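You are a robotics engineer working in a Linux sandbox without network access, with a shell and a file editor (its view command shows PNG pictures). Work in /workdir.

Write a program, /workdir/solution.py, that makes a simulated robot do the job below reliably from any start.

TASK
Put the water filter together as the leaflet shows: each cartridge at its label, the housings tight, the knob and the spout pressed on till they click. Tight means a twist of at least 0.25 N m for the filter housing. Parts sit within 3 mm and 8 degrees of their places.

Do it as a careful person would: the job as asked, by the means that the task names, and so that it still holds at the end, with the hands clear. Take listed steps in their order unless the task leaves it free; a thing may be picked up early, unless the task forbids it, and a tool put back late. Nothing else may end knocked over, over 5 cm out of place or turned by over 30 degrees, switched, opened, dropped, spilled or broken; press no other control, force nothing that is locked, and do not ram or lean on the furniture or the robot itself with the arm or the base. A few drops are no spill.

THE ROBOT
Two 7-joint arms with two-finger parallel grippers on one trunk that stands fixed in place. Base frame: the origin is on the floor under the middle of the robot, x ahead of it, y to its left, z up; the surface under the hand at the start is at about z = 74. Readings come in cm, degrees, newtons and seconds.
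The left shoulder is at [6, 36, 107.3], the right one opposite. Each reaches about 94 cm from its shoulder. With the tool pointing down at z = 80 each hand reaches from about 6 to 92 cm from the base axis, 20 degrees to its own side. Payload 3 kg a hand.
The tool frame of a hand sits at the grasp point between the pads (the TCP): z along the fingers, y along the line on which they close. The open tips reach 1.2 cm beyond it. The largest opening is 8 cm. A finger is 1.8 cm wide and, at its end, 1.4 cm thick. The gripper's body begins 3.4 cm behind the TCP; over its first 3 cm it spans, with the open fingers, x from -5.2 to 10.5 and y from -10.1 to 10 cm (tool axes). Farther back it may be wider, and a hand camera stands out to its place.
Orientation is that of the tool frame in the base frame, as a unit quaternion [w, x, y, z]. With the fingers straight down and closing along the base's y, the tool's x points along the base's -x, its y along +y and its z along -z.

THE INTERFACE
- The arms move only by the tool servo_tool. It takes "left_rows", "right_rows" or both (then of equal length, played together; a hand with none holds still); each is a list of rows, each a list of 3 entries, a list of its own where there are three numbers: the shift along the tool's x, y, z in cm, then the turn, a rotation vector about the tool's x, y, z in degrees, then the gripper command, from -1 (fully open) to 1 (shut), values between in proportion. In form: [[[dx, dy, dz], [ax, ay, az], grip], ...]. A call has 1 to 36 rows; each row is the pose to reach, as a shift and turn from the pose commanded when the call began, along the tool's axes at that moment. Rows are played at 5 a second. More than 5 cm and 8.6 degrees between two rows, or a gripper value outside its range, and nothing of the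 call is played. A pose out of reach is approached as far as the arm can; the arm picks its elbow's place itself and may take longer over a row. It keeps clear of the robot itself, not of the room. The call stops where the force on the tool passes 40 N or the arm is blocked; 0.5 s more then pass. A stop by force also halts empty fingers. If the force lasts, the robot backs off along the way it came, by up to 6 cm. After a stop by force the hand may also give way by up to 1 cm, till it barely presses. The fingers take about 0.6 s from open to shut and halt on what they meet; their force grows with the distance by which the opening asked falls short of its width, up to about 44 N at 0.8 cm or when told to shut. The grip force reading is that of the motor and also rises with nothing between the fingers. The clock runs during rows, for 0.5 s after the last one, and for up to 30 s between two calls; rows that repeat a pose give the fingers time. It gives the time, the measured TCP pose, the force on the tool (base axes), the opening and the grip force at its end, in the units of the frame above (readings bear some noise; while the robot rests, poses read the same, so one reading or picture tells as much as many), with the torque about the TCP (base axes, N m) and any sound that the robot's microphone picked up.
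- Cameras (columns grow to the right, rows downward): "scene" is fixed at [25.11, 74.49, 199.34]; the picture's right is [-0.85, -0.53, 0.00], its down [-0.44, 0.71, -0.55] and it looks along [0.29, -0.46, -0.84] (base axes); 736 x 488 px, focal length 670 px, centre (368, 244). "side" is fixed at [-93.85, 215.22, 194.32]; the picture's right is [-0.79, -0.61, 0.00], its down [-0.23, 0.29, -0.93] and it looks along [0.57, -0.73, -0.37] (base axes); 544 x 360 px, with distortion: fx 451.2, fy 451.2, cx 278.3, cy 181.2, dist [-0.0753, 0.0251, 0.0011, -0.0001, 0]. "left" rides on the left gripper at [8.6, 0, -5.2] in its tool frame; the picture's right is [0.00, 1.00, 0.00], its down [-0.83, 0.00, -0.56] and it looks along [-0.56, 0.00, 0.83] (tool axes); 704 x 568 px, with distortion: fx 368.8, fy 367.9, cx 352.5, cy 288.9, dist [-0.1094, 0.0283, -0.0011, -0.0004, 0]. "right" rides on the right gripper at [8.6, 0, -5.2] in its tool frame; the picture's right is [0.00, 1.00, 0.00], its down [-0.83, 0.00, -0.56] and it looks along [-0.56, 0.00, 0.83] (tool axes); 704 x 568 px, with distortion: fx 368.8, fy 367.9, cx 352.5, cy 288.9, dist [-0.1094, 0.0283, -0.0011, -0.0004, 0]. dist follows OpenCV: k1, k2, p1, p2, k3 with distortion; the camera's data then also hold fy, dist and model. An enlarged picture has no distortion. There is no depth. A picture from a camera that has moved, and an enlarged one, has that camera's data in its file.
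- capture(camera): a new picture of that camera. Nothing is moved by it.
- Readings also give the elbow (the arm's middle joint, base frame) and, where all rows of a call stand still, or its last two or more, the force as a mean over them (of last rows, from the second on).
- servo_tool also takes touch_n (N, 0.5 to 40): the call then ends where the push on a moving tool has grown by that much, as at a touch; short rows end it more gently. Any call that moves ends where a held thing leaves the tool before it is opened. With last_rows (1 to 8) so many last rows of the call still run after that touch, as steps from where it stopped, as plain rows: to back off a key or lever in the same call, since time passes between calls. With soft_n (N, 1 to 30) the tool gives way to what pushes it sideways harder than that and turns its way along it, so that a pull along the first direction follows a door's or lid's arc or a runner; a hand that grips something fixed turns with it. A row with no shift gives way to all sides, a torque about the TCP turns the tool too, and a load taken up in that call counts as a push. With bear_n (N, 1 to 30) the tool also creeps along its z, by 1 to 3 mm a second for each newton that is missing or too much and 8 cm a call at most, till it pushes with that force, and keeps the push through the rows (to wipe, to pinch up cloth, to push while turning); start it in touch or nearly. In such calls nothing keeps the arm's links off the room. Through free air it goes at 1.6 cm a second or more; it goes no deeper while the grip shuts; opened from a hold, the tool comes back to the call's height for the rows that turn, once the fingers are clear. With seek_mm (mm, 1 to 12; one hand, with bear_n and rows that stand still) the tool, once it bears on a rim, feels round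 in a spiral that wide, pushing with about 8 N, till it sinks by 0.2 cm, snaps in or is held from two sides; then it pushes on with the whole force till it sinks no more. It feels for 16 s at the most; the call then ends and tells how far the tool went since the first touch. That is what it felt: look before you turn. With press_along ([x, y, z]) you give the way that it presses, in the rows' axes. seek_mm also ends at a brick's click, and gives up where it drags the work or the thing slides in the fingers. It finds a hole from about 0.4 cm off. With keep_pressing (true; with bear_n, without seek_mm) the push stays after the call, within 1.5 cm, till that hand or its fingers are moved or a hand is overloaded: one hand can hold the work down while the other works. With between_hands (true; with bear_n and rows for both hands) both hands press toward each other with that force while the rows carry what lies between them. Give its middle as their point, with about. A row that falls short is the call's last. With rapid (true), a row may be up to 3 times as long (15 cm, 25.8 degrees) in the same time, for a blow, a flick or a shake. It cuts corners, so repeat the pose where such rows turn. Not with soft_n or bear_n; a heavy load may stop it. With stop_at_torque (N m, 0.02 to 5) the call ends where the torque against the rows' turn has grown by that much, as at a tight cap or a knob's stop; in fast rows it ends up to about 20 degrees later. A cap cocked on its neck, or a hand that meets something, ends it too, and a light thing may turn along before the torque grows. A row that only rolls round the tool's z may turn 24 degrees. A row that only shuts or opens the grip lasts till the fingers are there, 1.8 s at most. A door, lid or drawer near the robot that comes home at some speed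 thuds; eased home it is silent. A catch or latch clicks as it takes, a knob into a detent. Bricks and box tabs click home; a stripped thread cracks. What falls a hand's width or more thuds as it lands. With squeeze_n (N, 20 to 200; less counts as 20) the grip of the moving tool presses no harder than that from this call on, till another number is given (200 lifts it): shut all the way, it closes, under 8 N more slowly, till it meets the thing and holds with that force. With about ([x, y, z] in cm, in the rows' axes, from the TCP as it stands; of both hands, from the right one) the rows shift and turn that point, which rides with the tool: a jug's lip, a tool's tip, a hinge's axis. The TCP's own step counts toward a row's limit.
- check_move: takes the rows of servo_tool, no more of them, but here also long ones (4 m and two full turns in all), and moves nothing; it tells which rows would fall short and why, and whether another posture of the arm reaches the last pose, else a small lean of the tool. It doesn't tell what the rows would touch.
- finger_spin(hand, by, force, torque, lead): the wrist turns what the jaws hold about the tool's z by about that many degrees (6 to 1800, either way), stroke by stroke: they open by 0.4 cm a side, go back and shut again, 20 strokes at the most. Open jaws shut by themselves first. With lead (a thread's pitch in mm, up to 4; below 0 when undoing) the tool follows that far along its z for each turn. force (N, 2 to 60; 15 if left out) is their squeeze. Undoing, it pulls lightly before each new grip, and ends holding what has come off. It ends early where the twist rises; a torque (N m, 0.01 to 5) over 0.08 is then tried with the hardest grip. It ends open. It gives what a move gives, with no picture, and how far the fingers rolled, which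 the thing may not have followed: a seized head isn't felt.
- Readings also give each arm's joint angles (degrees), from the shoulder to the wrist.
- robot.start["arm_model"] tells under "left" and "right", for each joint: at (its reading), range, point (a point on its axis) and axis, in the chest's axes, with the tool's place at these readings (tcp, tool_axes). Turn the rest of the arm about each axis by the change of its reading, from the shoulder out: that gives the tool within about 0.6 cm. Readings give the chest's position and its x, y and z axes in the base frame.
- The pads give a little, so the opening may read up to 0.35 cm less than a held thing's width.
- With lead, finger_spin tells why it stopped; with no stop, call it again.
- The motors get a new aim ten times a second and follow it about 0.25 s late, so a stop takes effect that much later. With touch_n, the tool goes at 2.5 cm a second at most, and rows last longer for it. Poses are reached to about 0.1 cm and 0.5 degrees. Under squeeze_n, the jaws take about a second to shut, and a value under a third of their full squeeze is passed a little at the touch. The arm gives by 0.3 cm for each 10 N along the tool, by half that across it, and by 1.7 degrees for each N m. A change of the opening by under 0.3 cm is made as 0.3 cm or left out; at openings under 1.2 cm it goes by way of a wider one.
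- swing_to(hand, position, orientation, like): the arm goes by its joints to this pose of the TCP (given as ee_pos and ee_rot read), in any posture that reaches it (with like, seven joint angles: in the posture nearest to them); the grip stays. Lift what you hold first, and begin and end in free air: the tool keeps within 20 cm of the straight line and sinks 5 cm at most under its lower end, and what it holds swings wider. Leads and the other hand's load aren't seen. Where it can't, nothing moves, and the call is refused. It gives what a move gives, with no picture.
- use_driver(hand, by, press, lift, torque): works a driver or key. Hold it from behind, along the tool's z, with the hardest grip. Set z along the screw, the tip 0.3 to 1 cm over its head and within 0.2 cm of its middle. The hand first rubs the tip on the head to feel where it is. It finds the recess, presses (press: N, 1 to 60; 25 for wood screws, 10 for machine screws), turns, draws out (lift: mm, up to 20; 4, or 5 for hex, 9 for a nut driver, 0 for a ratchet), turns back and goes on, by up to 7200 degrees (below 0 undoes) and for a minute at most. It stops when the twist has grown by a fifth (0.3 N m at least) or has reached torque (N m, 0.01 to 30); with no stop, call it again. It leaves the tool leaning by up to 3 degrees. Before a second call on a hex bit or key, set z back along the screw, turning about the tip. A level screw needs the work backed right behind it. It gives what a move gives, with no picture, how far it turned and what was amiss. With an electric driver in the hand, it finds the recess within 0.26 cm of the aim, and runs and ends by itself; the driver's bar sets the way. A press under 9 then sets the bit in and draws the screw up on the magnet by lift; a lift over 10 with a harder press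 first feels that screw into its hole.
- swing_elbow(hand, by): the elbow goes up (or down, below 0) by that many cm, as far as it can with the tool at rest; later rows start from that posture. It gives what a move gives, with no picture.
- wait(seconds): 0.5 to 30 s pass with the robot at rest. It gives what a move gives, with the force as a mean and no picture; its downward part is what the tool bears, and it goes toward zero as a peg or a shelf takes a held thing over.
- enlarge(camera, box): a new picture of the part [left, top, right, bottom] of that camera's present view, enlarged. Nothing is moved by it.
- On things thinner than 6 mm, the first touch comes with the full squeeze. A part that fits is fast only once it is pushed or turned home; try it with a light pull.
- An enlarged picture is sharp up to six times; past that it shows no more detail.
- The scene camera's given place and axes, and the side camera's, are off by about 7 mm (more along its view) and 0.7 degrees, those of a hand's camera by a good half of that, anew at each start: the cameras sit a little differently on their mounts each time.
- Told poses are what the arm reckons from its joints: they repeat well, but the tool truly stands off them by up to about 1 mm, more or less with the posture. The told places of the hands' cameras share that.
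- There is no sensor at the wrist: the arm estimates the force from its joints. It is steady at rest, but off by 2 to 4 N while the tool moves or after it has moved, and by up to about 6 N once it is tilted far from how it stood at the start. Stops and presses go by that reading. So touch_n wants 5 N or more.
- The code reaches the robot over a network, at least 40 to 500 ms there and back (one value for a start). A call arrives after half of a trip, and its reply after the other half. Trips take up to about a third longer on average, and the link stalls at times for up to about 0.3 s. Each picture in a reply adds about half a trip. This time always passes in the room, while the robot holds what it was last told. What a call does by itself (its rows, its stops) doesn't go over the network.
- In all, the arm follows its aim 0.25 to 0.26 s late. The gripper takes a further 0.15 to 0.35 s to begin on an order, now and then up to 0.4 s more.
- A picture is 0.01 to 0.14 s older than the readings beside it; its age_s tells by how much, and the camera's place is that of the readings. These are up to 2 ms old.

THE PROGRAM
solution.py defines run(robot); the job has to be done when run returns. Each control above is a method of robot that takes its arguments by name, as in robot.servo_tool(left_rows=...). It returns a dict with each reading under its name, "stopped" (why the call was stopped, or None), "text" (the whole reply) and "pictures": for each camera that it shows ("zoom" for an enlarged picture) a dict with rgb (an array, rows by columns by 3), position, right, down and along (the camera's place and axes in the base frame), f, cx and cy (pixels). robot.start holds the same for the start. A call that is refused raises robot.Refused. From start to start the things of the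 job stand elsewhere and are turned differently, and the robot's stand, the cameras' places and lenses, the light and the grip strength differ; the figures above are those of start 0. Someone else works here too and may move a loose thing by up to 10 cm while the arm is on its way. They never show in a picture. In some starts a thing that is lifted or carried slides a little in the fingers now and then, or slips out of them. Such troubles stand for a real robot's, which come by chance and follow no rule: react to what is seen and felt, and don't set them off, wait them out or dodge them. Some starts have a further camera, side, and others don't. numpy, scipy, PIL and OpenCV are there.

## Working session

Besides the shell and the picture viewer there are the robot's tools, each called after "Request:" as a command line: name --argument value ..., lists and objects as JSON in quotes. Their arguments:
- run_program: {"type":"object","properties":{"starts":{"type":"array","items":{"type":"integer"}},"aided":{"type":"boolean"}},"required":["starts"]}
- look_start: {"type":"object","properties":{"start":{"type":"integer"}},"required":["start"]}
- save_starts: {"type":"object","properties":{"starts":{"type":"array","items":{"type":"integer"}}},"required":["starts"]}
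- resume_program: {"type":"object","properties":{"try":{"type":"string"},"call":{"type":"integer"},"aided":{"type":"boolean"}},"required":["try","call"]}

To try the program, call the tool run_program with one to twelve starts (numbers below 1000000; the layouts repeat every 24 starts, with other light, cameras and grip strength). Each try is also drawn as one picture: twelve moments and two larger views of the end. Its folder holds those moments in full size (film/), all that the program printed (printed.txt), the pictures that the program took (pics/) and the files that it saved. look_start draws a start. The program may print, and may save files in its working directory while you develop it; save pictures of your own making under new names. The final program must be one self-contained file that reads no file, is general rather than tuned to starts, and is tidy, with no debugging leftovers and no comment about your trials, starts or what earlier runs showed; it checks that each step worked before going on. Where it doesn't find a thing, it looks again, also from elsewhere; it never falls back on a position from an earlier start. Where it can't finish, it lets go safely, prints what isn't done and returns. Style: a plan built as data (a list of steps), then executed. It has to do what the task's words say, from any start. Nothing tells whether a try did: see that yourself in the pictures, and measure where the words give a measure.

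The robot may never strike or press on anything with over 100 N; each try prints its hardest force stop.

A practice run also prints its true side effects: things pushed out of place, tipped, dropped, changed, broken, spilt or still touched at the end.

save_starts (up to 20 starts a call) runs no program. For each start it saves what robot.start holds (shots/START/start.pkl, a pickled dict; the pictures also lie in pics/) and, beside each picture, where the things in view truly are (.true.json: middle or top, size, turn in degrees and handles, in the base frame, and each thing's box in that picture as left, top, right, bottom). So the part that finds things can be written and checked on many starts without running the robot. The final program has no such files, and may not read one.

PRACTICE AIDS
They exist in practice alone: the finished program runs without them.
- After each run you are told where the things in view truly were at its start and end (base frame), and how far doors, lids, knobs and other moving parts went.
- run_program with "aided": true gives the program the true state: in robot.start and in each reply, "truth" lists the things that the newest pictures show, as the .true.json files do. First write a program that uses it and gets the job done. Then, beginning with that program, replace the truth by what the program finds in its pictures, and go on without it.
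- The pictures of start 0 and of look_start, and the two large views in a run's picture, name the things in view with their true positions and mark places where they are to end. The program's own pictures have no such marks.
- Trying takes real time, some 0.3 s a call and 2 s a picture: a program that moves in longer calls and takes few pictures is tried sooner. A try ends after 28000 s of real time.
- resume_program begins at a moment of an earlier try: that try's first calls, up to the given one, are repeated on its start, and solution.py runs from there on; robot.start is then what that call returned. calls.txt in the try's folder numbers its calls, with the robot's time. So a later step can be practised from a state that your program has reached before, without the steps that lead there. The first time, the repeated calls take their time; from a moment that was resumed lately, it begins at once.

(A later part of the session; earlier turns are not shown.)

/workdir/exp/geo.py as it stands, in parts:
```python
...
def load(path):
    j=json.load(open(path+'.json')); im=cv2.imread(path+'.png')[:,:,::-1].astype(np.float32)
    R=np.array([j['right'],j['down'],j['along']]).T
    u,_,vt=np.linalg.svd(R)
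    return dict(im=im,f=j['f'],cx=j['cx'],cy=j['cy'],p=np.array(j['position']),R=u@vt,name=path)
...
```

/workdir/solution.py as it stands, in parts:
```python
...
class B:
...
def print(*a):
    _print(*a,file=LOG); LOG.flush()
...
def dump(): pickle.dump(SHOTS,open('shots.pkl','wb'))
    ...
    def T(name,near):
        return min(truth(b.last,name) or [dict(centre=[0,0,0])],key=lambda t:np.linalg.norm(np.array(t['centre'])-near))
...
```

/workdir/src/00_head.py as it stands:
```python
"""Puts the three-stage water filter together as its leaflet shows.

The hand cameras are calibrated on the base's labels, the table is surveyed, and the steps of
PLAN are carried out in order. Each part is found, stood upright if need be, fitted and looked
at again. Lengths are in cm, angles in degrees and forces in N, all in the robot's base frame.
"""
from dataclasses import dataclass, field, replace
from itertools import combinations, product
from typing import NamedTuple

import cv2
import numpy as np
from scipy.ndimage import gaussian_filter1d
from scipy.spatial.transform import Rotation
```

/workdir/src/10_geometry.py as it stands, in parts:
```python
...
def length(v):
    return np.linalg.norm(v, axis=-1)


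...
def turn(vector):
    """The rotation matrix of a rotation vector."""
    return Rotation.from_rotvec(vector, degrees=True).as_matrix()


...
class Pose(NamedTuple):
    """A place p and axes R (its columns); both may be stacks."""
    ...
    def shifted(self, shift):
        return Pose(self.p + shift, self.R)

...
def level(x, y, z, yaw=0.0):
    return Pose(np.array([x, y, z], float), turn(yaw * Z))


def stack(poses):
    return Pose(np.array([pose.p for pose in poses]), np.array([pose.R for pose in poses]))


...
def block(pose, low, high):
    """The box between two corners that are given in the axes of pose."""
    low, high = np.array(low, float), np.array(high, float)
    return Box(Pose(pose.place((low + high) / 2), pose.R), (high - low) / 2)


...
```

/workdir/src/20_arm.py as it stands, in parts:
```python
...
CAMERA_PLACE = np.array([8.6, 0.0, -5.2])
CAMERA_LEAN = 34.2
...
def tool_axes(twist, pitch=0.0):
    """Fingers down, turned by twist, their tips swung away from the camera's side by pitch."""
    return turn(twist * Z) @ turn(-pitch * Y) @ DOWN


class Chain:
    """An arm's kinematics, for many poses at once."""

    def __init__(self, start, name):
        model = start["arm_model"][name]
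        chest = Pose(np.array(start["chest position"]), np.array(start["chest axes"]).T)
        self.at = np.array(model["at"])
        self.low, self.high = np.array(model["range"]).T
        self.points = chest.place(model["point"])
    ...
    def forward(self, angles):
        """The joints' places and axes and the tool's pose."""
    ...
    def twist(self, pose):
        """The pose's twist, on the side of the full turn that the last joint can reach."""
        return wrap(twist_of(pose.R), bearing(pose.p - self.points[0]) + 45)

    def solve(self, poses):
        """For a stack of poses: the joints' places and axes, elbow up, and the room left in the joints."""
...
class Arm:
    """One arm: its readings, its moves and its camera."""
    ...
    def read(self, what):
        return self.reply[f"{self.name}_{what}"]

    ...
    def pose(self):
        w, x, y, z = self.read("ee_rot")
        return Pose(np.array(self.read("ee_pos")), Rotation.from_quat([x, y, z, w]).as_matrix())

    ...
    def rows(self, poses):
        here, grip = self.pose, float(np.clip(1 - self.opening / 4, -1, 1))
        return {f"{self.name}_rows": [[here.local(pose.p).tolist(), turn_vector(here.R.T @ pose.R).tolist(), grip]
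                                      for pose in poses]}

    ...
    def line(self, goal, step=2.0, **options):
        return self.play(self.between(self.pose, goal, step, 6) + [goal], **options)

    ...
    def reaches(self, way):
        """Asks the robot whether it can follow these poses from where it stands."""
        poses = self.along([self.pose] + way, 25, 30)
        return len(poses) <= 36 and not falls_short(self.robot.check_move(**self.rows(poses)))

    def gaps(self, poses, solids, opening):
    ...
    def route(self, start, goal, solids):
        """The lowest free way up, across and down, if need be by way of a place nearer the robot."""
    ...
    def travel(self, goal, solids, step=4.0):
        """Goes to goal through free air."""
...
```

```bash
cd /workdir && df -h . | tail -1 && python3 - <<'E'
s=open('src/20_arm.py').read()
s=s.replace('''        return len(poses) <= 36 and not falls_short(self.robot.check_move(**self.rows(poses)))
''','''        return len(poses) <= 36 and "hand would fall short" not in self.robot.check_move(**self.rows(poses))["text"]
''')
s=s.replace('''class Chain:''','''def viewpoint(target, distance, twist, slant):
    """The tool's pose from which its camera sees target, slanted from the vertical along twist."""
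    R = tool_axes(twist, slant - CAMERA_LEAN)
    return Pose(target - R @ (CAMERA_PLACE + distance * turn(-CAMERA_LEAN * Y) @ Z), R)


class Chain:''')
open('src/20_arm.py','w').write(s)
E
cat > exp/e13.py <<'E'
import pickle, time, os
LOG=open('log.txt','w')
def log(*a): print(*a,file=LOG); LOG.flush()
def run(robot):
    S=robot.start; T={}
    arms=[Arm(robot,'left'),Arm(robot,'right')]; META=[]
    log('pid',os.getpid(),os.cpu_count(),os.getcwd()); t=time.time(); a=np.random.rand(400,400); [np.sin(a) for _ in range(200)]; log('cpu',time.time()-t)
    base=np.array([t for t in S['truth'] if t['name']=='filter base'][0]['centre']); base[2]=77.5
    O=level(0,0,0)
    solids=[block(O,(0,-200,0),(200,200,74)),block(O,(base[0]+35,-200,0),(300,200,300)),block(O,(-100,-200,0),(300,base[1]-58,300)),
            block(O,(base[0]+13,base[1]-26,0),(300,base[1]+26,90)),block(O,(base[0]+19,base[1]-26,0),(300,base[1]+26,101)),block(O,(50,-200,0),(200,200,86))]
    for t in S['truth']:
        if t['name']=='swivel spout': solids.append(block(Pose(np.array(t['centre']),np.eye(3)),(-5,-2,-9),(5,2,8.5)))
    def park(a):
        a.travel(Pose(np.array([36,a.side*38,108.]),tool_axes(0)),solids)
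    def view(a,tag,target,dist,twist,slant):
        g=viewpoint(np.array(target,float),dist,twist,slant); t=time.time()
        try: a.travel(g,solids)
        except Setback as e: log('skip',tag,dist,twist,slant,e); return False
        t1=time.time()-t
        pts,ax,room=a.chain.solve(stack([a.pose]))
        r=robot.enlarge(camera=a.name,box=[0,0,704,568]); pic={k:v for k,v in r['pictures']['zoom'].items() if k!='rgb'}
        META.append(dict(tag=tag,hand=a.name,pic=pic,pose=tuple(a.pose),width=a.width,truth=r.get('truth'),q=a.read('joint angles'),target=target))
        log(tag,a.name,dist,twist,slant,'t %.1f %.1f'%(t1,time.time()-t),'err',(a.pose.p-g.p).round(2),'elbow',(pts[0,3]-a.read('elbow')).round(0),'q',a.read('joint angles'),room.round())
        for t in r['truth']: T[t['name'],round(t['centre'][0]/3),round(t['centre'][1]/3)]=t
        return True
    log(robot.check_move(left_rows=[[[0,0,-1],[0,0,0],-1]]))
    for a in arms: park(a)
    for a in arms:
        s=a.side
        view(a,'first',(68,s*4,77),46,0,25)
        for d,tw,sl in ((36,0,20),(27,-s*50,35),(28,s*35,35),(20,0,30),(22,-s*20,12),(30,-s*85,28)):
            view(a,'base',base+(-2.5,s*2+2,0),d,tw,sl)
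        for tg,d,tw,sl in (((68,30),48,0,20),((70,36),45,45,32),((70,20),45,-35,30),((79,30),40,0,18),((50,20),45,0,8)):
            view(a,'survey',(tg[0]+base[0]-68,base[1]+s*tg[1],75),d,s*tw,sl)
        done=[]
        for t in list(T.values()):
            c=np.array(t['centre'])
            if 'board' in t['name'] or 'base' in t['name'] or 'leaflet' in t['name'] or (c[1]-base[1])*s<-3 or any(length(c-d)<2.5 for d in done): continue
            if t['name']=='housing seal' and any(n=='housing seal' for n in T if isinstance(n,str)): pass
            done.append(c); n=0
            for tw in (-45,45,0,-80,80):
                if n<2: n+=view(a,'close '+t['name'],c,25,tw,32) or view(a,'close '+t['name'],c,33,tw,38)
        if s<0 and abs(base[1]-4.6)<.05:
            a.travel(Pose(np.array([48,-40,100.]),tool_axes(0)),solids); a.line(Pose(np.array([48,-62,100.]),tool_axes(0)),step=.7,touch_n=8); log('wall',a.pose.p,a.reply['stopped'],a.read('elbow')); a.line(a.pose.shifted(8*Y))
        park(a)
    pickle.dump(META,open('meta.pkl','wb'))
E
cat src/00_head.py src/10_geometry.py src/20_arm.py exp/e13.py > solution.py
cat > /tmp/t.py <<'E'
import pickle,sys,time,os; os.chdir('/tmp'); sys.path.insert(0,'/workdir')
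from solution import *
class Rb: start=pickle.load(open('/workdir/shots/0/start.pkl','rb'))
a=Arm(Rb,'right')
for s in pickle.load(open('/workdir/runs/012_start6/shots.pkl','rb'))[5:16]:
    t=time.time(); pts,ax,room=a.chain.solve(stack([Pose(*s['pose'])])); p2,_,_=a.chain.forward(np.array([s['q']])); print(room.round(),(pts-p2)[0,[3,5]].round(0).tolist(),round(time.time()-t,3))
O=level(0,0,0); solids=[block(O,(0,-200,0),(200,200,74)),block(O,(50,-200,0),(200,200,86))]
t=time.time(); print(a.route(a.pose,viewpoint(np.array([70,-20,76.]),25,45,32),solids)[-1],time.time()-t)
E
python3 /tmp/t.py; (sleep 100; ps aux --sort=-%cpu | head -8 | cut -c1-200 > /tmp/ps.txt) > /dev/null 2>&1 &
```

```text
/dev/vda        252G  1.8G   80G   3% /
[56.] [[-0.0, 1.0, 0.0], [-0.0, 0.0, 0.0]] 0.005
[57.] [[-1.0, 2.0, 0.0], [-0.0, 0.0, -0.0]] 0.004
[51.] [[-0.0, 0.0, -0.0], [-0.0, 0.0, 0.0]] 0.004
[31.] [[0.0, -1.0, -0.0], [1.0, -2.0, 0.0]] 0.004
[58.] [[0.0, -0.0, 0.0], [-0.0, -0.0, 0.0]] 0.003
[55.] [[-0.0, 0.0, -0.0], [-0.0, 0.0, 0.0]] 0.004
[59.] [[0.0, -0.0, 0.0], [-0.0, -0.0, -0.0]] 0.004
[34.] [[1.0, -3.0, -0.0], [2.0, -3.0, 1.0]] 0.004
[64.] [[0.0, -1.0, 0.0], [-0.0, -0.0, -0.0]] 0.004
[74.] [[0.0, -1.0, 0.0], [0.0, -0.0, -0.0]] 0.004
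[80.] [[-0.0, -1.0, 0.0], [-0.0, -0.0, -0.0]] 0.004
Pose(p=array([ 66.56774814, -23.43225186,  91.67490008]), R=array([[-0.70658558, -0.70710678, -0.02714428],
       [-0.70658558,  0.70710678, -0.02714428],
       [ 0.03838781,  0.        , -0.99926292]])) 0.0213165283203125
```

Request:
run_program --starts '[24,25,26,27,28,29,30,31,32,33,34,35]' --aided true

```text
start 24: the program ran to its end; ended at 175 s after 151 calls; force stops 0; side effects: none; picture: runs/013_start24/film.png
truly, at the start (base frame, cm): filter base middle [68.6, 4.6, 77.1], turned -84.0 degrees; housing seal middle [63.3, 45.0, 76.3], turned -95.0 degrees; sediment cartridge middle [75.9, 37.1, 79.9], turned -57.0 degrees; housing seal middle [62.6, 36.5, 76.3], turned -95.0 degrees; carbon cartridge middle [74.8, 26.6, 79.9], turned -159.0 degrees; housing seal middle [61.8, 28.0, 76.3], turned -95.0 degrees; mineral cartridge middle [75.9, 45.8, 79.9], turned -137.0 degrees; spout collar middle [80.6, -36.5, 74.7], turned -17.0 degrees; filter housing middle [72.4, -19.3, 80.8], turned -89.0 degrees; filter housing middle [73.3, -30.5, 78.1], turned 82.0 degrees; filter housing middle [71.5, -52.4, 76.9], turned 101.0 degrees; flow knob middle [59.6, -27.7, 76.3], turned 2.0 degrees; swivel spout middle [61.5, -35.9, 83.2], turned -89.0 degrees; cartridge board middle [67.5, 36.1, 75.2], turned -95.0 degrees; housing board middle [67.1, -28.3, 76.3], turned -89.0 degrees
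truly, at the end (base frame, cm): filter base middle [68.6, 4.6, 77.1], turned -84.0 degrees; housing seal middle [63.3, 45.0, 76.3], turned -95.0 degrees; sediment cartridge middle [75.9, 37.1, 79.9], turned -57.0 degrees; housing seal middle [62.6, 36.5, 76.3], turned -95.0 degrees; carbon cartridge middle [74.8, 26.6, 79.9], turned -159.0 degrees; housing seal middle [61.8, 28.0, 76.3], turned -95.0 degrees; mineral cartridge middle [75.9, 45.8, 79.9], turned -137.0 degrees; spout collar middle [80.6, -36.5, 74.7], turned -17.0 degrees; filter housing middle [72.4, -19.3, 80.8], turned -89.0 degrees; filter housing middle [73.3, -30.5, 78.1], turned 82.0 degrees; filter housing middle [71.5, -52.4, 76.9], turned 101.0 degrees; flow knob middle [59.6, -27.7, 76.3], turned 2.0 degrees; swivel spout middle [61.5, -35.9, 83.2], turned -89.0 degrees

start 25: the program ran to its end; ended at 170 s after 141 calls; force stops 0; side effects: none; picture: runs/013_start25/film.png
truly, at the start (base frame, cm): filter base middle [74.2, -1.0, 77.1], turned -86.0 degrees; housing seal middle [74.1, 39.1, 76.3], turned -97.0 degrees; sediment cartridge middle [86.4, 27.8, 79.9], turned 14.0 degrees; housing seal middle [73.1, 30.6, 76.3], turned -97.0 degrees; carbon cartridge middle [86.2, 18.5, 79.9], turned -153.0 degrees; housing seal middle [72.1, 22.2, 76.3], turned -97.0 degrees; mineral cartridge middle [80.8, 32.8, 79.9], turned 2.0 degrees; spout collar middle [65.3, -29.2, 75.5], turned 66.0 degrees; filter housing middle [75.0, -25.1, 78.0], turned 179.0 degrees; filter housing middle [92.2, -35.7, 76.9], turned -31.0 degrees; filter housing middle [77.7, -47.6, 77.7], turned -158.0 degrees; flow knob middle [68.4, -24.1, 76.3], turned 27.0 degrees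; swivel spout middle [68.5, -40.1, 83.2], turned -99.0 degrees; cartridge board middle [78.1, 30.0, 75.2], turned -97.0 degrees; housing board middle [75.5, -33.6, 76.3], turned -99.0 degrees
truly, at the end (base frame, cm): filter base middle [74.2, -1.0, 77.1], turned -86.0 degrees; housing seal middle [74.1, 39.1, 76.3], turned -97.0 degrees; sediment cartridge middle [86.4, 27.8, 79.9], turned 14.0 degrees; housing seal middle [73.1, 30.6, 76.3], turned -97.0 degrees; carbon cartridge middle [86.2, 18.5, 79.9], turned -153.0 degrees; housing seal middle [72.1, 22.2, 76.3], turned -97.0 degrees; mineral cartridge middle [80.8, 32.8, 79.9], turned 2.0 degrees; spout collar middle [65.3, -29.2, 75.5], turned 66.0 degrees; filter housing middle [75.0, -25.1, 78.0], turned 179.0 degrees; filter housing middle [92.2, -35.7, 76.9], turned -31.0 degrees; filter housing middle [77.7, -47.6, 77.7], turned -158.0 degrees; flow knob middle [68.4, -24.1, 76.3], turned 27.0 degrees; swivel spout middle [68.5, -40.1, 83.2], turned -99.0 degrees

start 26: the program ran to its end; ended at 177 s after 150 calls; force stops 0; side effects: none; picture: runs/013_start26/film.png
truly, at the start (base frame, cm): filter base middle [67.9, -11.0, 77.1], turned -81.0 degrees; housing seal middle [62.4, 28.5, 76.3], turned -90.0 degrees; sediment cartridge middle [80.9, 25.1, 78.7], turned 147.0 degrees; housing seal middle [62.4, 20.0, 76.3], turned -90.0 degrees; carbon cartridge middle [83.5, 18.8, 75.9], turned 90.0 degrees; housing seal middle [62.4, 11.5, 76.3], turned -90.0 degrees; mineral cartridge middle [67.8, 35.7, 78.7], turned -54.0 degrees; spout collar middle [74.4, -55.6, 75.9], turned -26.0 degrees; filter housing middle [73.7, -35.4, 80.8], turned -91.0 degrees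; filter housing middle [73.6, -44.2, 80.8], turned -91.0 degrees; filter housing middle [83.0, -49.5, 77.5], turned 0.0 degrees; flow knob middle [55.1, -33.4, 75.1], turned 24.0 degrees; swivel spout middle [62.2, -51.6, 83.2], turned -91.0 degrees; cartridge board middle [67.4, 20.0, 75.2], turned -90.0 degrees; housing board middle [68.1, -44.2, 76.3], turned -91.0 degrees
truly, at the end (base frame, cm): filter base middle [67.9, -11.0, 77.1], turned -81.0 degrees; housing seal middle [62.4, 28.5, 76.3], turned -90.0 degrees; sediment cartridge middle [80.9, 25.1, 78.7], turned 147.0 degrees; housing seal middle [62.4, 20.0, 76.3], turned -90.0 degrees; carbon cartridge middle [83.5, 18.8, 75.9], turned 90.0 degrees; housing seal middle [62.4, 11.5, 76.3], turned -90.0 degrees; mineral cartridge middle [67.8, 35.7, 78.7], turned -54.0 degrees; spout collar middle [74.4, -55.6, 75.9], turned -26.0 degrees; filter housing middle [73.7, -35.4, 80.8], turned -91.0 degrees; filter housing middle [73.6, -44.2, 80.8], turned -91.0 degrees; filter housing middle [83.0, -49.5, 77.5], turned 0.0 degrees; flow knob middle [55.1, -33.4, 75.1], turned 24.0 degrees; swivel spout middle [62.2, -51.6, 83.2], turned -91.0 degrees

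start 27: the program ran to its end; ended at 175 s after 153 calls; force stops 0; side effects: none; picture: runs/013_start27/film.png
truly, at the start (base frame, cm): filter base middle [65.7, 0.0, 77.1], turned -90.0 degrees; housing seal middle [61.0, 40.3, 76.3], turned -96.0 degrees; sediment cartridge middle [80.2, 33.3, 78.7], turned 113.0 degrees; housing seal middle [60.0, 31.8, 76.3], turned -96.0 degrees; carbon cartridge middle [66.9, 26.0, 79.9], turned -1.0 degrees; housing seal middle [59.1, 23.4, 76.3], turned -96.0 degrees; mineral cartridge middle [69.5, 40.1, 79.9], turned 70.0 degrees; spout collar middle [54.2, -6.5, 74.7], turned 49.0 degrees; filter housing middle [73.9, -23.8, 77.9], turned -168.0 degrees; filter housing middle [82.0, -38.8, 77.4], turned -61.0 degrees; filter housing middle [74.0, -50.8, 76.9], turned 14.0 degrees; flow knob middle [63.1, -22.9, 76.3], turned -117.0 degrees; swivel spout middle [61.6, -40.5, 83.2], turned -90.0 degrees; housing board middle [67.4, -33.0, 76.3], turned -90.0 degrees; cartridge board middle [65.0, 31.3, 75.2], turned -96.0 degrees
truly, at the end (base frame, cm): filter base middle [65.7, 0.0, 77.1], turned -90.0 degrees; housing seal middle [61.0, 40.3, 76.3], turned -96.0 degrees; sediment cartridge middle [80.2, 33.3, 78.7], turned 113.0 degrees; housing seal middle [60.0, 31.8, 76.3], turned -96.0 degrees; carbon cartridge middle [66.9, 26.0, 79.9], turned -1.0 degrees; housing seal middle [59.1, 23.4, 76.3], turned -96.0 degrees; mineral cartridge middle [69.5, 40.1, 79.9], turned 70.0 degrees; spout collar middle [54.2, -6.5, 74.7], turned 49.0 degrees; filter housing middle [73.9, -23.8, 77.9], turned -168.0 degrees; filter housing middle [82.0, -38.8, 77.4], turned -61.0 degrees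; filter housing middle [74.0, -50.8, 76.9], turned 14.0 degrees; flow knob middle [63.1, -22.9, 76.3], turned -117.0 degrees; swivel spout middle [61.6, -40.5, 83.2], turned -90.0 degrees; cartridge board middle [65.0, 31.3, 75.2], turned -96.0 degrees

start 28: the program ran to its end; ended at 197 s after 153 calls; force stops 0; side effects: none; picture: runs/013_start28/film.png
truly, at the start (base frame, cm): filter base middle [66.6, -1.2, 77.1], turned -85.0 degrees; housing seal middle [62.4, 38.5, 76.3], turned -90.0 degrees; sediment cartridge middle [70.6, 25.5, 79.9], turned 79.0 degrees; housing seal middle [62.4, 30.0, 76.3], turned -90.0 degrees; carbon cartridge middle [82.6, 21.8, 75.9], turned 88.0 degrees; housing seal middle [62.4, 21.5, 76.3], turned -90.0 degrees; mineral cartridge middle [81.6, 30.1, 78.7], turned -140.0 degrees; spout collar middle [52.5, -39.3, 74.7], turned 9.0 degrees; filter housing middle [69.1, -23.9, 78.1], turned 16.0 degrees; filter housing middle [73.6, -32.3, 80.8], turned -88.0 degrees; filter housing middle [75.2, -40.2, 78.0], turned -4.0 degrees; flow knob middle [55.4, -24.2, 75.1], turned -2.0 degrees; swivel spout middle [62.5, -40.0, 83.2], turned -88.0 degrees; cartridge board middle [67.4, 30.0, 75.2], turned -90.0 degrees; housing board middle [68.1, -32.4, 76.3], turned -88.0 degrees; water filter leaflet middle [90.8, -2.3, 87.3], turned -92.0 degrees
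truly, at the end (base frame, cm): filter base middle [66.6, -1.2, 77.1], turned -85.0 degrees; housing seal middle [62.4, 38.5, 76.3], turned -90.0 degrees; sediment cartridge middle [70.6, 25.5, 79.9], turned 79.0 degrees; housing seal middle [62.4, 30.0, 76.3], turned -90.0 degrees; carbon cartridge middle [82.6, 21.8, 75.9], turned 88.0 degrees; housing seal middle [62.4, 21.5, 76.3], turned -90.0 degrees; mineral cartridge middle [81.6, 30.1, 78.7], turned -140.0 degrees; spout collar middle [52.5, -39.3, 74.7], turned 9.0 degrees; filter housing middle [69.1, -23.9, 78.1], turned 16.0 degrees; filter housing middle [73.6, -32.3, 80.8], turned -88.0 degrees; filter housing middle [75.2, -40.2, 78.0], turned -4.0 degrees; flow knob middle [55.4, -24.2, 75.1], turned -2.0 degrees; swivel spout middle [62.5, -40.0, 83.2], turned -88.0 degrees

start 29: the program ran to its end; ended at 211 s after 150 calls; force stops 0; side effects: none; picture: runs/013_start29/film.png
truly, at the start (base frame, cm): filter base middle [64.7, -11.1, 77.1], turned -88.0 degrees; housing seal middle [61.6, 31.0, 76.3], turned -85.0 degrees; sediment cartridge middle [82.1, 20.1, 78.7], turned -163.0 degrees; housing seal middle [62.3, 22.5, 76.3], turned -85.0 degrees; carbon cartridge middle [75.6, 13.2, 79.9], turned 69.0 degrees; housing seal middle [63.0, 14.1, 76.3], turned -85.0 degrees; mineral cartridge middle [70.3, 41.9, 75.9], turned -176.0 degrees; spout collar middle [54.5, -35.9, 74.7], turned 39.0 degrees; filter housing middle [72.9, -34.2, 80.8], turned -90.0 degrees; filter housing middle [82.2, -38.9, 76.8], turned 15.0 degrees; filter housing middle [80.6, -48.1, 77.5], turned 67.0 degrees; flow knob middle [63.6, -28.5, 75.4], turned 2.0 degrees; swivel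 spout middle [61.6, -50.5, 83.2], turned -90.0 degrees; cartridge board middle [67.3, 22.9, 75.2], turned -85.0 degrees; housing board middle [67.4, -43.0, 76.3], turned -90.0 degrees; water filter leaflet middle [90.4, -11.5, 87.3], turned -90.0 degrees
truly, at the end (base frame, cm): filter base middle [64.7, -11.1, 77.1], turned -88.0 degrees; housing seal middle [61.6, 31.0, 76.3], turned -85.0 degrees; sediment cartridge middle [82.1, 20.1, 78.7], turned -163.0 degrees; housing seal middle [62.3, 22.5, 76.3], turned -85.0 degrees; carbon cartridge middle [75.6, 13.2, 79.9], turned 69.0 degrees; housing seal middle [63.0, 14.1, 76.3], turned -85.0 degrees; mineral cartridge middle [70.3, 41.9, 75.9], turned -176.0 degrees; spout collar middle [54.5, -35.9, 74.7], turned 39.0 degrees; filter housing middle [72.9, -34.2, 80.8], turned -90.0 degrees; filter housing middle [82.2, -38.9, 76.8], turned 15.0 degrees; filter housing middle [80.6, -48.1, 77.5], turned 67.0 degrees; flow knob middle [63.6, -28.5, 75.4], turned 2.0 degrees; swivel spout middle [61.6, -50.5, 83.2], turned -90.0 degrees

start 30: the program ran to its end; ended at 200 s after 153 calls; force stops 0; side effects: none; picture: runs/013_start30/film.png
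truly, at the start (base frame, cm): filter base middle [68.0, 0.0, 77.1], turned -94.0 degrees; housing seal middle [62.7, 41.3, 76.3], turned -97.0 degrees; sediment cartridge middle [70.1, 34.1, 79.9], turned -176.0 degrees; housing seal middle [61.6, 32.8, 76.3], turned -97.0 degrees; carbon cartridge middle [73.9, 22.2, 79.9], turned -130.0 degrees; housing seal middle [60.6, 24.4, 76.3], turned -97.0 degrees; mineral cartridge middle [77.3, 48.6, 75.9], turned 173.0 degrees; spout collar middle [56.3, -17.8, 74.7], turned -23.0 degrees; filter housing middle [73.4, -25.0, 80.8], turned -88.0 degrees; filter housing middle [73.7, -33.8, 80.8], turned -88.0 degrees; filter housing middle [68.9, -49.2, 76.9], turned 178.0 degrees; flow knob middle [54.5, -24.3, 75.1], turned -83.0 degrees; swivel spout middle [62.6, -41.6, 83.2], turned -88.0 degrees; housing board middle [68.2, -33.9, 76.3], turned -88.0 degrees; cartridge board middle [66.6, 32.2, 75.2], turned -97.0 degrees
truly, at the end (base frame, cm): filter base middle [68.0, 0.0, 77.1], turned -94.0 degrees; housing seal middle [62.7, 41.3, 76.3], turned -97.0 degrees; sediment cartridge middle [70.1, 34.1, 79.9], turned -176.0 degrees; housing seal middle [61.6, 32.8, 76.3], turned -97.0 degrees; carbon cartridge middle [73.9, 22.2, 79.9], turned -130.0 degrees; housing seal middle [60.6, 24.4, 76.3], turned -97.0 degrees; mineral cartridge middle [77.3, 48.6, 75.9], turned 173.0 degrees; spout collar middle [56.3, -17.8, 74.7], turned -23.0 degrees; filter housing middle [73.4, -25.0, 80.8], turned -88.0 degrees; filter housing middle [73.7, -33.8, 80.8], turned -88.0 degrees; filter housing middle [68.9, -49.2, 76.9], turned 178.0 degrees; flow knob middle [54.5, -24.3, 75.1], turned -83.0 degrees; swivel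 spout middle [62.6, -41.6, 83.2], turned -88.0 degrees

start 31: the program ran to its end; ended at 210 s after 153 calls; force stops 0; side effects: none; picture: runs/013_start31/film.png
truly, at the start (base frame, cm): filter base middle [68.6, -0.6, 77.1], turned -85.0 degrees; housing seal middle [61.6, 38.0, 76.3], turned -90.0 degrees; sediment cartridge middle [82.8, 34.1, 78.7], turned 51.0 degrees; housing seal middle [61.7, 29.5, 76.3], turned -90.0 degrees; carbon cartridge middle [81.3, 23.5, 78.7], turned 3.0 degrees; housing seal middle [61.7, 21.0, 76.3], turned -90.0 degrees; mineral cartridge middle [74.3, 49.8, 75.9], turned 179.0 degrees; spout collar middle [55.1, -24.6, 74.7], turned 140.0 degrees; filter housing middle [74.8, -23.9, 78.0], turned 125.0 degrees; filter housing middle [71.7, -34.5, 78.1], turned -128.0 degrees; filter housing middle [80.3, -41.8, 77.6], turned 76.0 degrees; flow knob middle [60.8, -23.5, 76.3], turned -172.0 degrees; swivel spout middle [61.6, -40.5, 83.2], turned -90.0 degrees; housing board middle [67.4, -33.0, 76.3], turned -90.0 degrees; cartridge board middle [66.7, 29.6, 75.2], turned -90.0 degrees
truly, at the end (base frame, cm): filter base middle [68.6, -0.6, 77.1], turned -85.0 degrees; housing seal middle [61.6, 38.0, 76.3], turned -90.0 degrees; sediment cartridge middle [82.8, 34.1, 78.7], turned 51.0 degrees; housing seal middle [61.7, 29.5, 76.3], turned -90.0 degrees; carbon cartridge middle [81.3, 23.5, 78.7], turned 3.0 degrees; housing seal middle [61.7, 21.0, 76.3], turned -90.0 degrees; mineral cartridge middle [74.3, 49.8, 75.9], turned 179.0 degrees; spout collar middle [55.1, -24.6, 74.7], turned 140.0 degrees; filter housing middle [76.1, -24.3, 78.0], turned -38.0 degrees; filter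 housing middle [71.7, -34.5, 78.1], turned -128.0 degrees; filter housing middle [80.3, -41.8, 77.6], turned 76.0 degrees; flow knob middle [60.8, -23.5, 76.3], turned -172.0 degrees; swivel spout middle [61.6, -40.5, 83.2], turned -90.0 degrees

start 32: the program ran to its end; ended at 189 s after 153 calls; force stops 0; side effects: none; picture: runs/013_start32/film.png
truly, at the start (base frame, cm): filter base middle [65.1, 4.7, 77.1], turned -96.0 degrees; housing seal middle [62.4, 43.5, 76.3], turned -90.0 degrees; sediment cartridge middle [74.9, 38.4, 79.9], turned 106.0 degrees; housing seal middle [62.4, 35.0, 76.3], turned -90.0 degrees; carbon cartridge middle [73.7, 28.1, 79.9], turned 125.0 degrees; housing seal middle [62.4, 26.5, 76.3], turned -90.0 degrees; mineral cartridge middle [81.3, 40.1, 78.7], turned -64.0 degrees; spout collar middle [52.6, -9.9, 74.7], turned 1.0 degrees; filter housing middle [75.5, -19.3, 78.0], turned 148.0 degrees; filter housing middle [72.9, -28.0, 80.8], turned -90.0 degrees; filter housing middle [81.5, -40.9, 76.9], turned 69.0 degrees; flow knob middle [64.7, -22.2, 76.3], turned -155.0 degrees; swivel spout middle [61.6, -35.5, 83.2], turned -90.0 degrees; housing board middle [67.4, -28.0, 76.3], turned -90.0 degrees; cartridge board middle [67.4, 35.0, 75.2], turned -90.0 degrees
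truly, at the end (base frame, cm): filter base middle [65.1, 4.7, 77.1], turned -96.0 degrees; housing seal middle [62.4, 43.5, 76.3], turned -90.0 degrees; sediment cartridge middle [74.9, 38.4, 79.9], turned 106.0 degrees; housing seal middle [62.4, 35.0, 76.3], turned -90.0 degrees; carbon cartridge middle [73.7, 28.1, 79.9], turned 125.0 degrees; housing seal middle [62.4, 26.5, 76.3], turned -90.0 degrees; mineral cartridge middle [81.3, 40.1, 78.7], turned -64.0 degrees; spout collar middle [52.6, -9.9, 74.7], turned 1.0 degrees; filter housing middle [75.5, -19.3, 78.0], turned 148.0 degrees; filter housing middle [72.9, -28.0, 80.8], turned -90.0 degrees; filter housing middle [81.5, -40.9, 76.9], turned 69.0 degrees; flow knob middle [64.7, -22.2, 76.3], turned -155.0 degrees; swivel spout middle [61.6, -35.5, 83.2], turned -90.0 degrees

start 33: the program ran to its end; ended at 196 s after 141 calls; force stops 0; side effects: none; picture: runs/013_start33/film.png
truly, at the start (base frame, cm): filter base middle [72.2, -6.0, 77.1], turned -89.0 degrees; housing seal middle [66.9, 33.9, 76.3], turned -94.0 degrees; sediment cartridge middle [78.9, 23.6, 79.9], turned 133.0 degrees; housing seal middle [66.4, 25.4, 76.3], turned -94.0 degrees; carbon cartridge middle [86.4, 22.3, 78.7], turned -64.0 degrees; housing seal middle [65.8, 17.0, 76.3], turned -94.0 degrees; mineral cartridge middle [79.2, 31.8, 79.9], turned 144.0 degrees; spout collar middle [61.8, -26.0, 75.4], turned -82.0 degrees; filter housing middle [75.9, -27.9, 78.1], turned 19.0 degrees; filter housing middle [87.2, -37.1, 76.9], turned -110.0 degrees; filter housing middle [82.5, -47.4, 78.0], turned 3.0 degrees; flow knob middle [68.8, -29.3, 76.3], turned 75.0 degrees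; swivel spout middle [66.6, -45.5, 83.2], turned -90.0 degrees; cartridge board middle [71.4, 25.1, 75.2], turned -94.0 degrees; water filter leaflet middle [95.9, -3.7, 87.3], turned -91.0 degrees
truly, at the end (base frame, cm): filter base middle [72.2, -6.0, 77.1], turned -89.0 degrees; housing seal middle [66.9, 33.9, 76.3], turned -94.0 degrees; sediment cartridge middle [78.9, 23.6, 79.9], turned 133.0 degrees; housing seal middle [66.4, 25.4, 76.3], turned -94.0 degrees; carbon cartridge middle [86.4, 22.3, 78.7], turned -64.0 degrees; housing seal middle [65.8, 17.0, 76.3], turned -94.0 degrees; mineral cartridge middle [79.2, 31.8, 79.9], turned 144.0 degrees; spout collar middle [61.8, -26.0, 75.4], turned -82.0 degrees; filter housing middle [75.9, -27.9, 78.1], turned 19.0 degrees; filter housing middle [87.2, -37.1, 76.9], turned -110.0 degrees; filter housing middle [82.5, -47.4, 78.0], turned 3.0 degrees; flow knob middle [68.8, -29.3, 76.3], turned 75.0 degrees; swivel spout middle [66.6, -45.5, 83.2], turned -90.0 degrees

start 34: the program ran to its end; ended at 176 s after 153 calls; force stops 0; side effects: none; picture: runs/013_start34/film.png
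truly, at the start (base frame, cm): filter base middle [63.4, -11.7, 77.1], turned -90.0 degrees; housing seal middle [61.5, 30.2, 76.3], turned -94.0 degrees; sediment cartridge middle [78.7, 25.3, 78.7], turned 53.0 degrees; housing seal middle [60.9, 21.7, 76.3], turned -94.0 degrees; carbon cartridge middle [77.6, 14.3, 78.7], turned 145.0 degrees; housing seal middle [60.3, 13.2, 76.3], turned -94.0 degrees; mineral cartridge middle [82.4, 34.3, 75.9], turned 108.0 degrees; spout collar middle [71.7, -60.7, 74.7], turned 57.0 degrees; filter housing middle [72.3, -33.6, 80.8], turned -90.0 degrees; filter housing middle [72.3, -42.4, 80.8], turned -90.0 degrees; filter housing middle [80.7, -45.7, 77.5], turned -41.0 degrees; flow knob middle [53.5, -31.5, 75.1], turned 105.0 degrees; swivel spout middle [61.0, -50.0, 83.2], turned -90.0 degrees; cartridge board middle [65.9, 21.3, 75.2], turned -94.0 degrees; housing board middle [66.8, -42.4, 76.3], turned -90.0 degrees; water filter leaflet middle [91.8, -11.2, 87.3], turned -90.0 degrees
truly, at the end (base frame, cm): filter base middle [63.4, -11.7, 77.1], turned -90.0 degrees; housing seal middle [61.5, 30.2, 76.3], turned -94.0 degrees; sediment cartridge middle [78.7, 25.3, 78.7], turned 53.0 degrees; housing seal middle [60.9, 21.7, 76.3], turned -94.0 degrees; carbon cartridge middle [77.6, 14.3, 78.7], turned 145.0 degrees; housing seal middle [60.3, 13.2, 76.3], turned -94.0 degrees; mineral cartridge middle [82.4, 34.3, 75.9], turned 108.0 degrees; spout collar middle [71.7, -60.7, 74.7], turned 57.0 degrees; filter housing middle [72.3, -33.6, 80.8], turned -90.0 degrees; filter housing middle [72.3, -42.4, 80.8], turned -90.0 degrees; filter housing middle [80.7, -45.7, 77.5], turned -41.0 degrees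; flow knob middle [53.5, -31.5, 75.1], turned 105.0 degrees; swivel spout middle [61.0, -50.0, 83.2], turned -90.0 degrees

start 35: the program ran to its end; ended at 193 s after 153 calls; force stops 0; side effects: none; picture: runs/013_start35/film.png
truly, at the start (base frame, cm): filter base middle [69.2, -0.8, 77.1], turned -85.0 degrees; housing seal middle [61.5, 40.3, 76.3], turned -89.0 degrees; sediment cartridge middle [83.7, 29.3, 75.9], turned 87.0 degrees; housing seal middle [61.7, 31.8, 76.3], turned -89.0 degrees; carbon cartridge middle [75.0, 22.5, 79.9], turned 47.0 degrees; housing seal middle [61.9, 23.3, 76.3], turned -89.0 degrees; mineral cartridge middle [69.1, 43.3, 79.9], turned -5.0 degrees; spout collar middle [53.6, -17.4, 74.7], turned 150.0 degrees; filter housing middle [73.3, -26.0, 78.1], turned -82.0 degrees; filter housing middle [90.6, -32.6, 76.9], turned -153.0 degrees; filter housing middle [72.1, -49.5, 77.5], turned -91.0 degrees; flow knob middle [57.6, -34.0, 76.3], turned 20.0 degrees; swivel spout middle [61.6, -40.5, 83.2], turned -90.0 degrees; cartridge board middle [66.7, 31.9, 75.2], turned -89.0 degrees; housing board middle [67.4, -33.0, 76.3], turned -90.0 degrees; water filter leaflet middle [89.5, -3.4, 87.3], turned -89.0 degrees
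truly, at the end (base frame, cm): filter base middle [69.2, -0.8, 77.1], turned -85.0 degrees; housing seal middle [61.5, 40.3, 76.3], turned -89.0 degrees; sediment cartridge middle [83.7, 29.3, 75.9], turned 87.0 degrees; housing seal middle [61.7, 31.8, 76.3], turned -89.0 degrees; carbon cartridge middle [75.0, 22.5, 79.9], turned 47.0 degrees; housing seal middle [61.9, 23.3, 76.3], turned -89.0 degrees; mineral cartridge middle [69.1, 43.3, 79.9], turned -5.0 degrees; spout collar middle [53.6, -17.4, 74.7], turned 150.0 degrees; filter housing middle [73.3, -26.0, 78.1], turned -82.0 degrees; filter housing middle [90.6, -32.6, 76.9], turned -153.0 degrees; filter housing middle [72.1, -49.5, 77.5], turned -91.0 degrees; flow knob middle [57.6, -34.0, 76.3], turned 20.0 degrees; swivel spout middle [61.6, -40.5, 83.2], turned -90.0 degrees
```

```bash
cd /workdir
cat /tmp/ps.txt | head -5; head -3 runs/013_start24/log.txt | cut -c1-300; grep -h wall runs/013_start*/log.txt; grep -c skip runs/013_start*/log.txt | tr '\n' ' '; grep -h skip runs/013_start2[45]/log.txt | cut -c1-150; sed -n 4,14p runs/013_start24/log.txt | cut -c1-170; grep -ho "elbow \[[^]]*\]" runs/013_start*/log.txt | python3 -c "
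import sys,numpy as np
a=np.array([[float(x) for x in l[7:-2].split()] for l in sys.stdin]); print(np.percentile(np.linalg.norm(a,axis=1),[50,90,99,100]))"
```

```text
USER       PID %CPU %MEM    VSZ   RSS TTY      STAT START   TIME COMMAND
pid 2243 2 /workdir/runs/013_start24
cpu 0.6338205337524414
{'stopped': None, 'text': 'every row is in reach', 'every row is in reach': '', 'truth': [{'name': 'filter base', 'centre': [68.6, 4.6, 77.1], 'size': [32.0, 13.0, 6.3], 'yaw': -84.0, 'tilt': 0, 'foot_top_z': [74.0, 80.3]}, {'name': 'housing seal', 'centre': [63.3, 45.0, 76.3], 'size': [5.8, 5.8, 0.
wall [ 47.93 -46.2   99.97] stopped in row 11 (right hand): the force on the tool changed by as much as was asked; the commanded pose now lies on the row's line, as far along as the tool got [5.92, -36.98, 139.9]
runs/013_start24/log.txt:10 runs/013_start25/log.txt:11 runs/013_start26/log.txt:1 runs/013_start27/log.txt:6 runs/013_start28/log.txt:0 runs/013_start29/log.txt:1 runs/013_start30/log.txt:4 runs/013_start31/log.txt:0 runs/013_start32/log.txt:4 runs/013_start33/log.txt:5 runs/013_start34/log.txt:4 runs/013_start35/log.txt:6 skip base 22 20 12 the right hand has no free way to [67.  5. 91.]
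skip close filter housing 25 -45 32 the right hand has no free way to [ 68. -49.  93.]
skip close filter housing 33 -45 38 the right hand has no free way to [ 63. -44.  98.]
skip close filter housing 25 45 32 the right hand has no free way to [ 68. -56.  93.]
skip close filter housing 33 45 38 the right hand has no free way to [ 63. -60.  98.]
skip close filter housing 25 0 32 the right hand has no free way to [ 67. -52.  93.]
skip close filter housing 33 0 38 the right hand has no free way to [ 60. -52.  98.]
skip close filter housing 25 -80 32 the right hand has no free way to [ 71. -48.  93.]
skip close filter housing 25 80 32 the right hand has no free way to [ 71. -57.  93.]
skip close filter housing 33 80 38 the right hand has no free way to [ 70. -64.  98.]
skip base 22 -20 12 the left hand has no free way to [73.  3. 91.]
skip survey 40 0 18 the left hand has no free way to [ 80.  29. 106.]
skip close carbon cartridge 25 45 32 the left hand has no free way to [83. 15. 96.]
skip base 22 20 12 the right hand has no free way to [73. -1. 91.]
skip survey 40 0 18 the right hand has no free way to [ 80. -31. 106.]
skip close filter housing 25 -45 32 the right hand has no free way to [ 89. -32.  93.]
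skip close filter housing 25 45 32 the right hand has no free way to [ 89. -39.  93.]
skip close filter housing 25 45 32 the right hand has no free way to [ 74. -51.  93.]
skip close filter housing 33 45 38 the right hand has no free way to [ 70. -56.  99.]
skip close filter housing 25 0 32 the right hand has no free way to [ 73. -48.  93.]
skip close filter housing 33 0 38 the right hand has no free way to [ 66. -48.  99.]
first left 46 0 25 t 3.1 4.2 err [0.1  0.06 0.03] elbow [-1. -1. -0.] q [17.7, 11.9, 14.7, 94.7, 1.7, 81.4, 32.0] [56.]
base left 36 0 20 t 1.3 3.0 err [-0.03  0.03  0.  ] elbow [-1. -1.  0.] q [14.3, 20.9, 12.2, 93.0, 1.8, 79.3, 25.6] [55.]
base left 27 -50 35 t 1.9 3.2 err [-0.06 -0.07  0.03] elbow [-1. -2.  0.] q [7.0, 17.5, 15.3, 115.8, -5.3, 46.7, -24.5] [78.]
base left 28 35 35 t 2.4 4.2 err [-0.01  0.01 -0.09] elbow [-0. -1. -0.] q [25.1, 20.7, 5.8, 108.8, -3.5, 50.4, 67.5] [53.]
base left 20 0 30 t 1.7 3.6 err [-0.02  0.03  0.03] elbow [-1. -2.  0.] q [15.8, 31.1, 10.1, 102.0, -4.4, 51.3, 27.6] [64.]
base left 22 -20 12 t 1.4 3.0 err [ 0.01 -0.03  0.  ] elbow [-1. -2.  0.] q [16.0, 48.1, 12.3, 68.1, -6.9, 86.5, 8.0] [30.]
base left 30 -85 28 t 2.2 3.8 err [0.04 0.01 0.07] elbow [-1. -3.  0.] q [1.6, 22.7, 21.9, 102.7, -16.1, 60.0, -54.6] [65.]
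survey left 48 0 20 t 2.9 4.4 err [0.02 0.02 0.05] elbow [-0. -0. -0.] q [-7.6, 4.3, 9.3, 102.3, -0.3, 87.5, 1.8] [64.]
survey left 45 45 32 t 1.9 3.9 err [-0.07 -0.08 -0.04] elbow [0. 0. 0.] q [-4.5, -0.7, 10.8, 118.2, 1.9, 64.0, 50.7] [68.]
survey left 45 -35 30 t 2.6 4.2 err [0.04 0.1  0.02] elbow [ 0.  0. -0.] q [-4.7, -1.2, 8.7, 117.6, -2.1, 67.5, -30.3] [80.]
survey left 40 0 18 t 1.7 3.6 err [ 0.05 -0.08  0.03] elbow [ 0. -1. -0.] q [-1.6, 38.5, 4.5, 62.1, -2.3, 95.5, 2.4] [24.]
[1.         3.16227766 4.77365991 5.19615242]
```

```bash
cd /workdir && cat > exp/data.py <<'E'
import pickle,glob,cv2,numpy as np
def load(s,run='013'):
    d=f'/workdir/runs/{run}_start{s}'; M=pickle.load(open(d+'/meta.pkl','rb')); F=sorted(glob.glob(d+'/pics/*_zoom.png'),key=lambda f:int(f.split('/')[-1].split('_')[0]))
    assert len(M)==len(F),(len(M),len(F))
    for m,f in zip(M,F): m['file']=f
    return M
def pic(m): return dict(m['pic'],rgb=np.ascontiguousarray(cv2.imread(m['file'])[:,:,::-1]))
def truth(M):
    T={}
    for m in M:
        for t in m['truth']:
            k=[k for k in T if k[0]==t['name'] and np.linalg.norm(np.array(T[k]['centre'])-t['centre'])<2.5]
            T[k[0] if k else (t['name'],len(T))]=t
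    return list(T.values())
def sheet(ims,out,cols,w):
    ims=[cv2.resize(i,(w,int(ims[0].shape[0]*w/ims[0].shape[1])),interpolation=cv2.INTER_AREA) for i in ims]
    while len(ims)%cols: ims.append(ims[0]*0)
    cv2.imwrite(out,np.vstack([np.hstack(ims[j:j+cols]) for j in range(0,len(ims),cols)])[:,:,::-1])
E
cd exp && python3 - <<'E'
from data import *
ims=[]
for s in range(24,36):
    M=load(s); ims.append(pic([m for m in M if m['tag']=='survey' and m['hand']=='right'][0])['rgb'])
sheet(ims,'../v/a.png',4,450)
E
```

```text
(no output)
```

View /workdir/v/a.png

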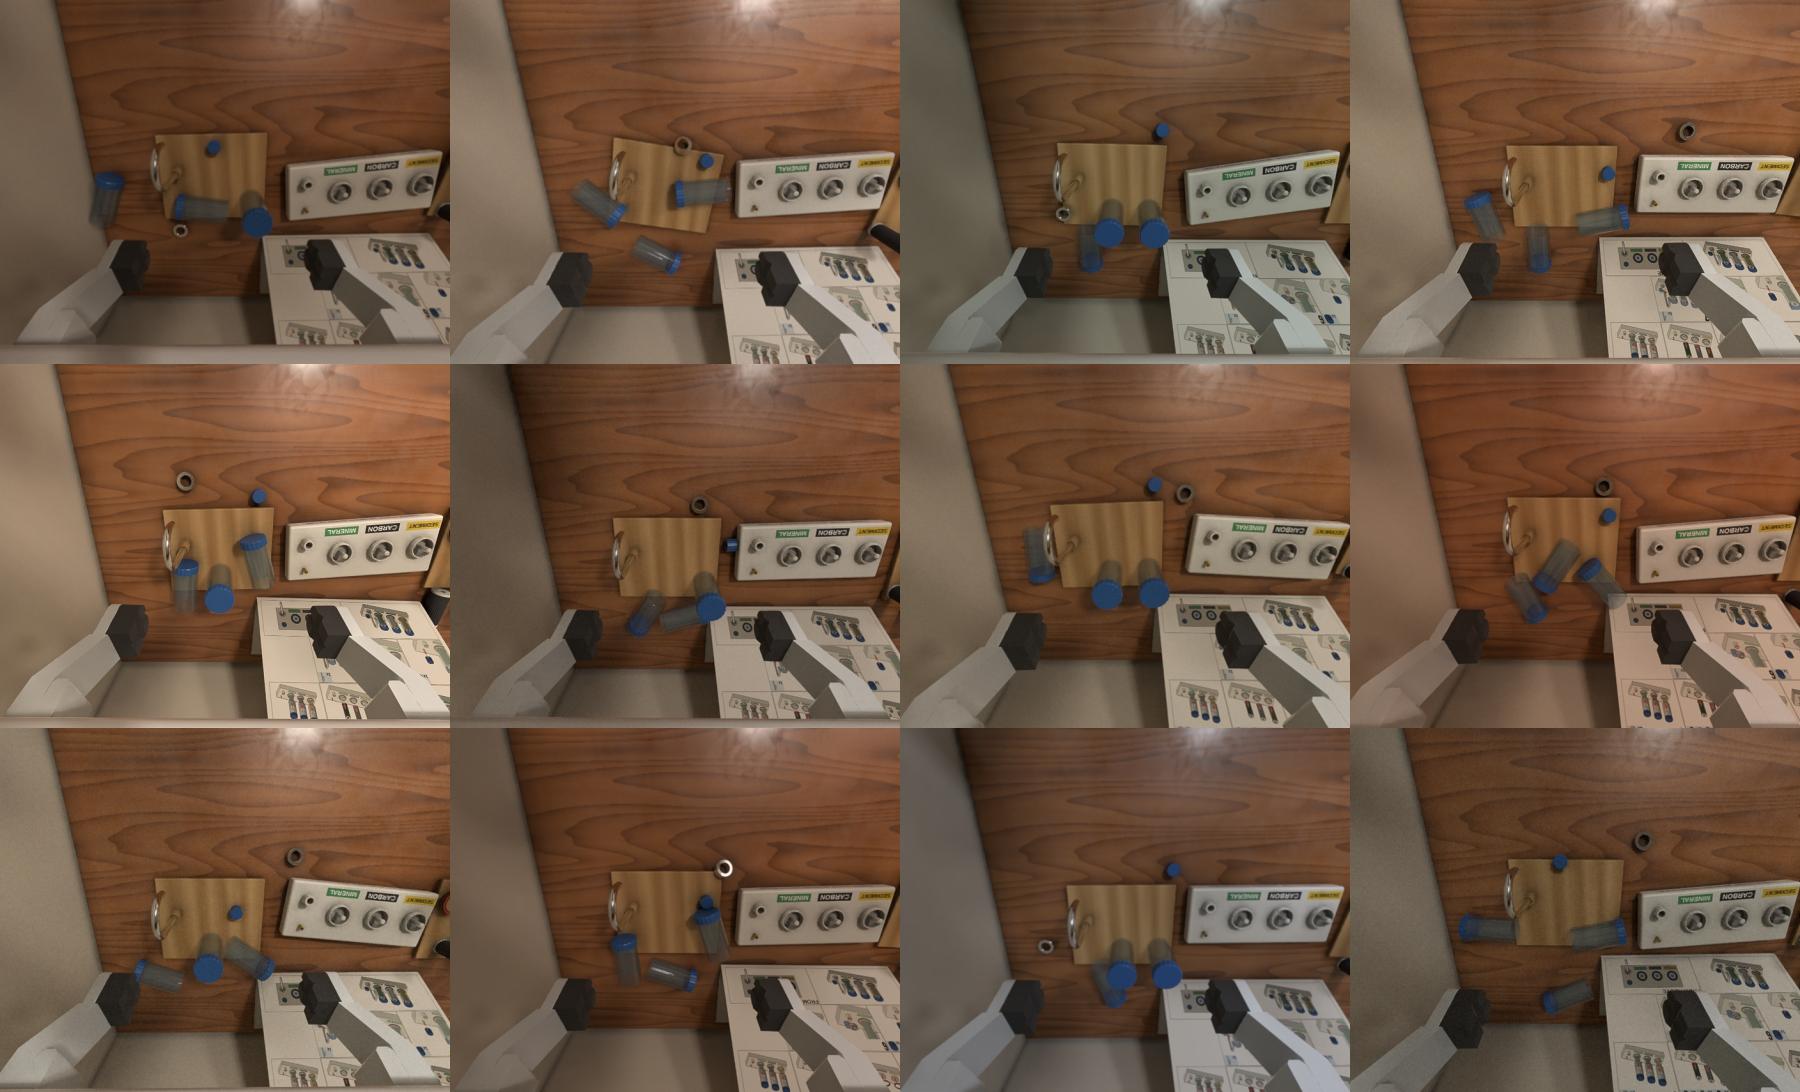

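```bash
cd /workdir/exp && python3 - <<'E'
from data import *
ims=[]
def crop(m,half):
    p=pic(m); c=np.array(m['target'])-p['position']; d=c@p['along']; u=c@p['right']/d*p['f']+p['cx']; v=c@p['down']/d*p['f']+p['cy']; s=half/d*p['f']
    return cv2.resize(cv2.getRectSubPix(p['rgb'],(int(2*s),int(2*s)),(u,v)),(230,230),interpolation=cv2.INTER_CUBIC)
for name,half,ss in (('seal',4.5,(25,28,31,32)),('collar',3.5,(25,26,28,33)),('knob',3,(25,29,28,33)),('cartridge',7,(26,28,30,35)),('filter housing',8,(28,29,31,33))):
    for s in ss:
        L=[m for m in load(s) if m['tag'].startswith('close') and name in m['tag']]
        L=L[-2:] if name!='seal' else L[:2]
        ims+=[crop(m,half) for m in L]+[np.zeros((230,230,3),'u1')]*(2-len(L))
sheet(ims,'../v/a.png',8,230)
E
```

```text
(no output)
```

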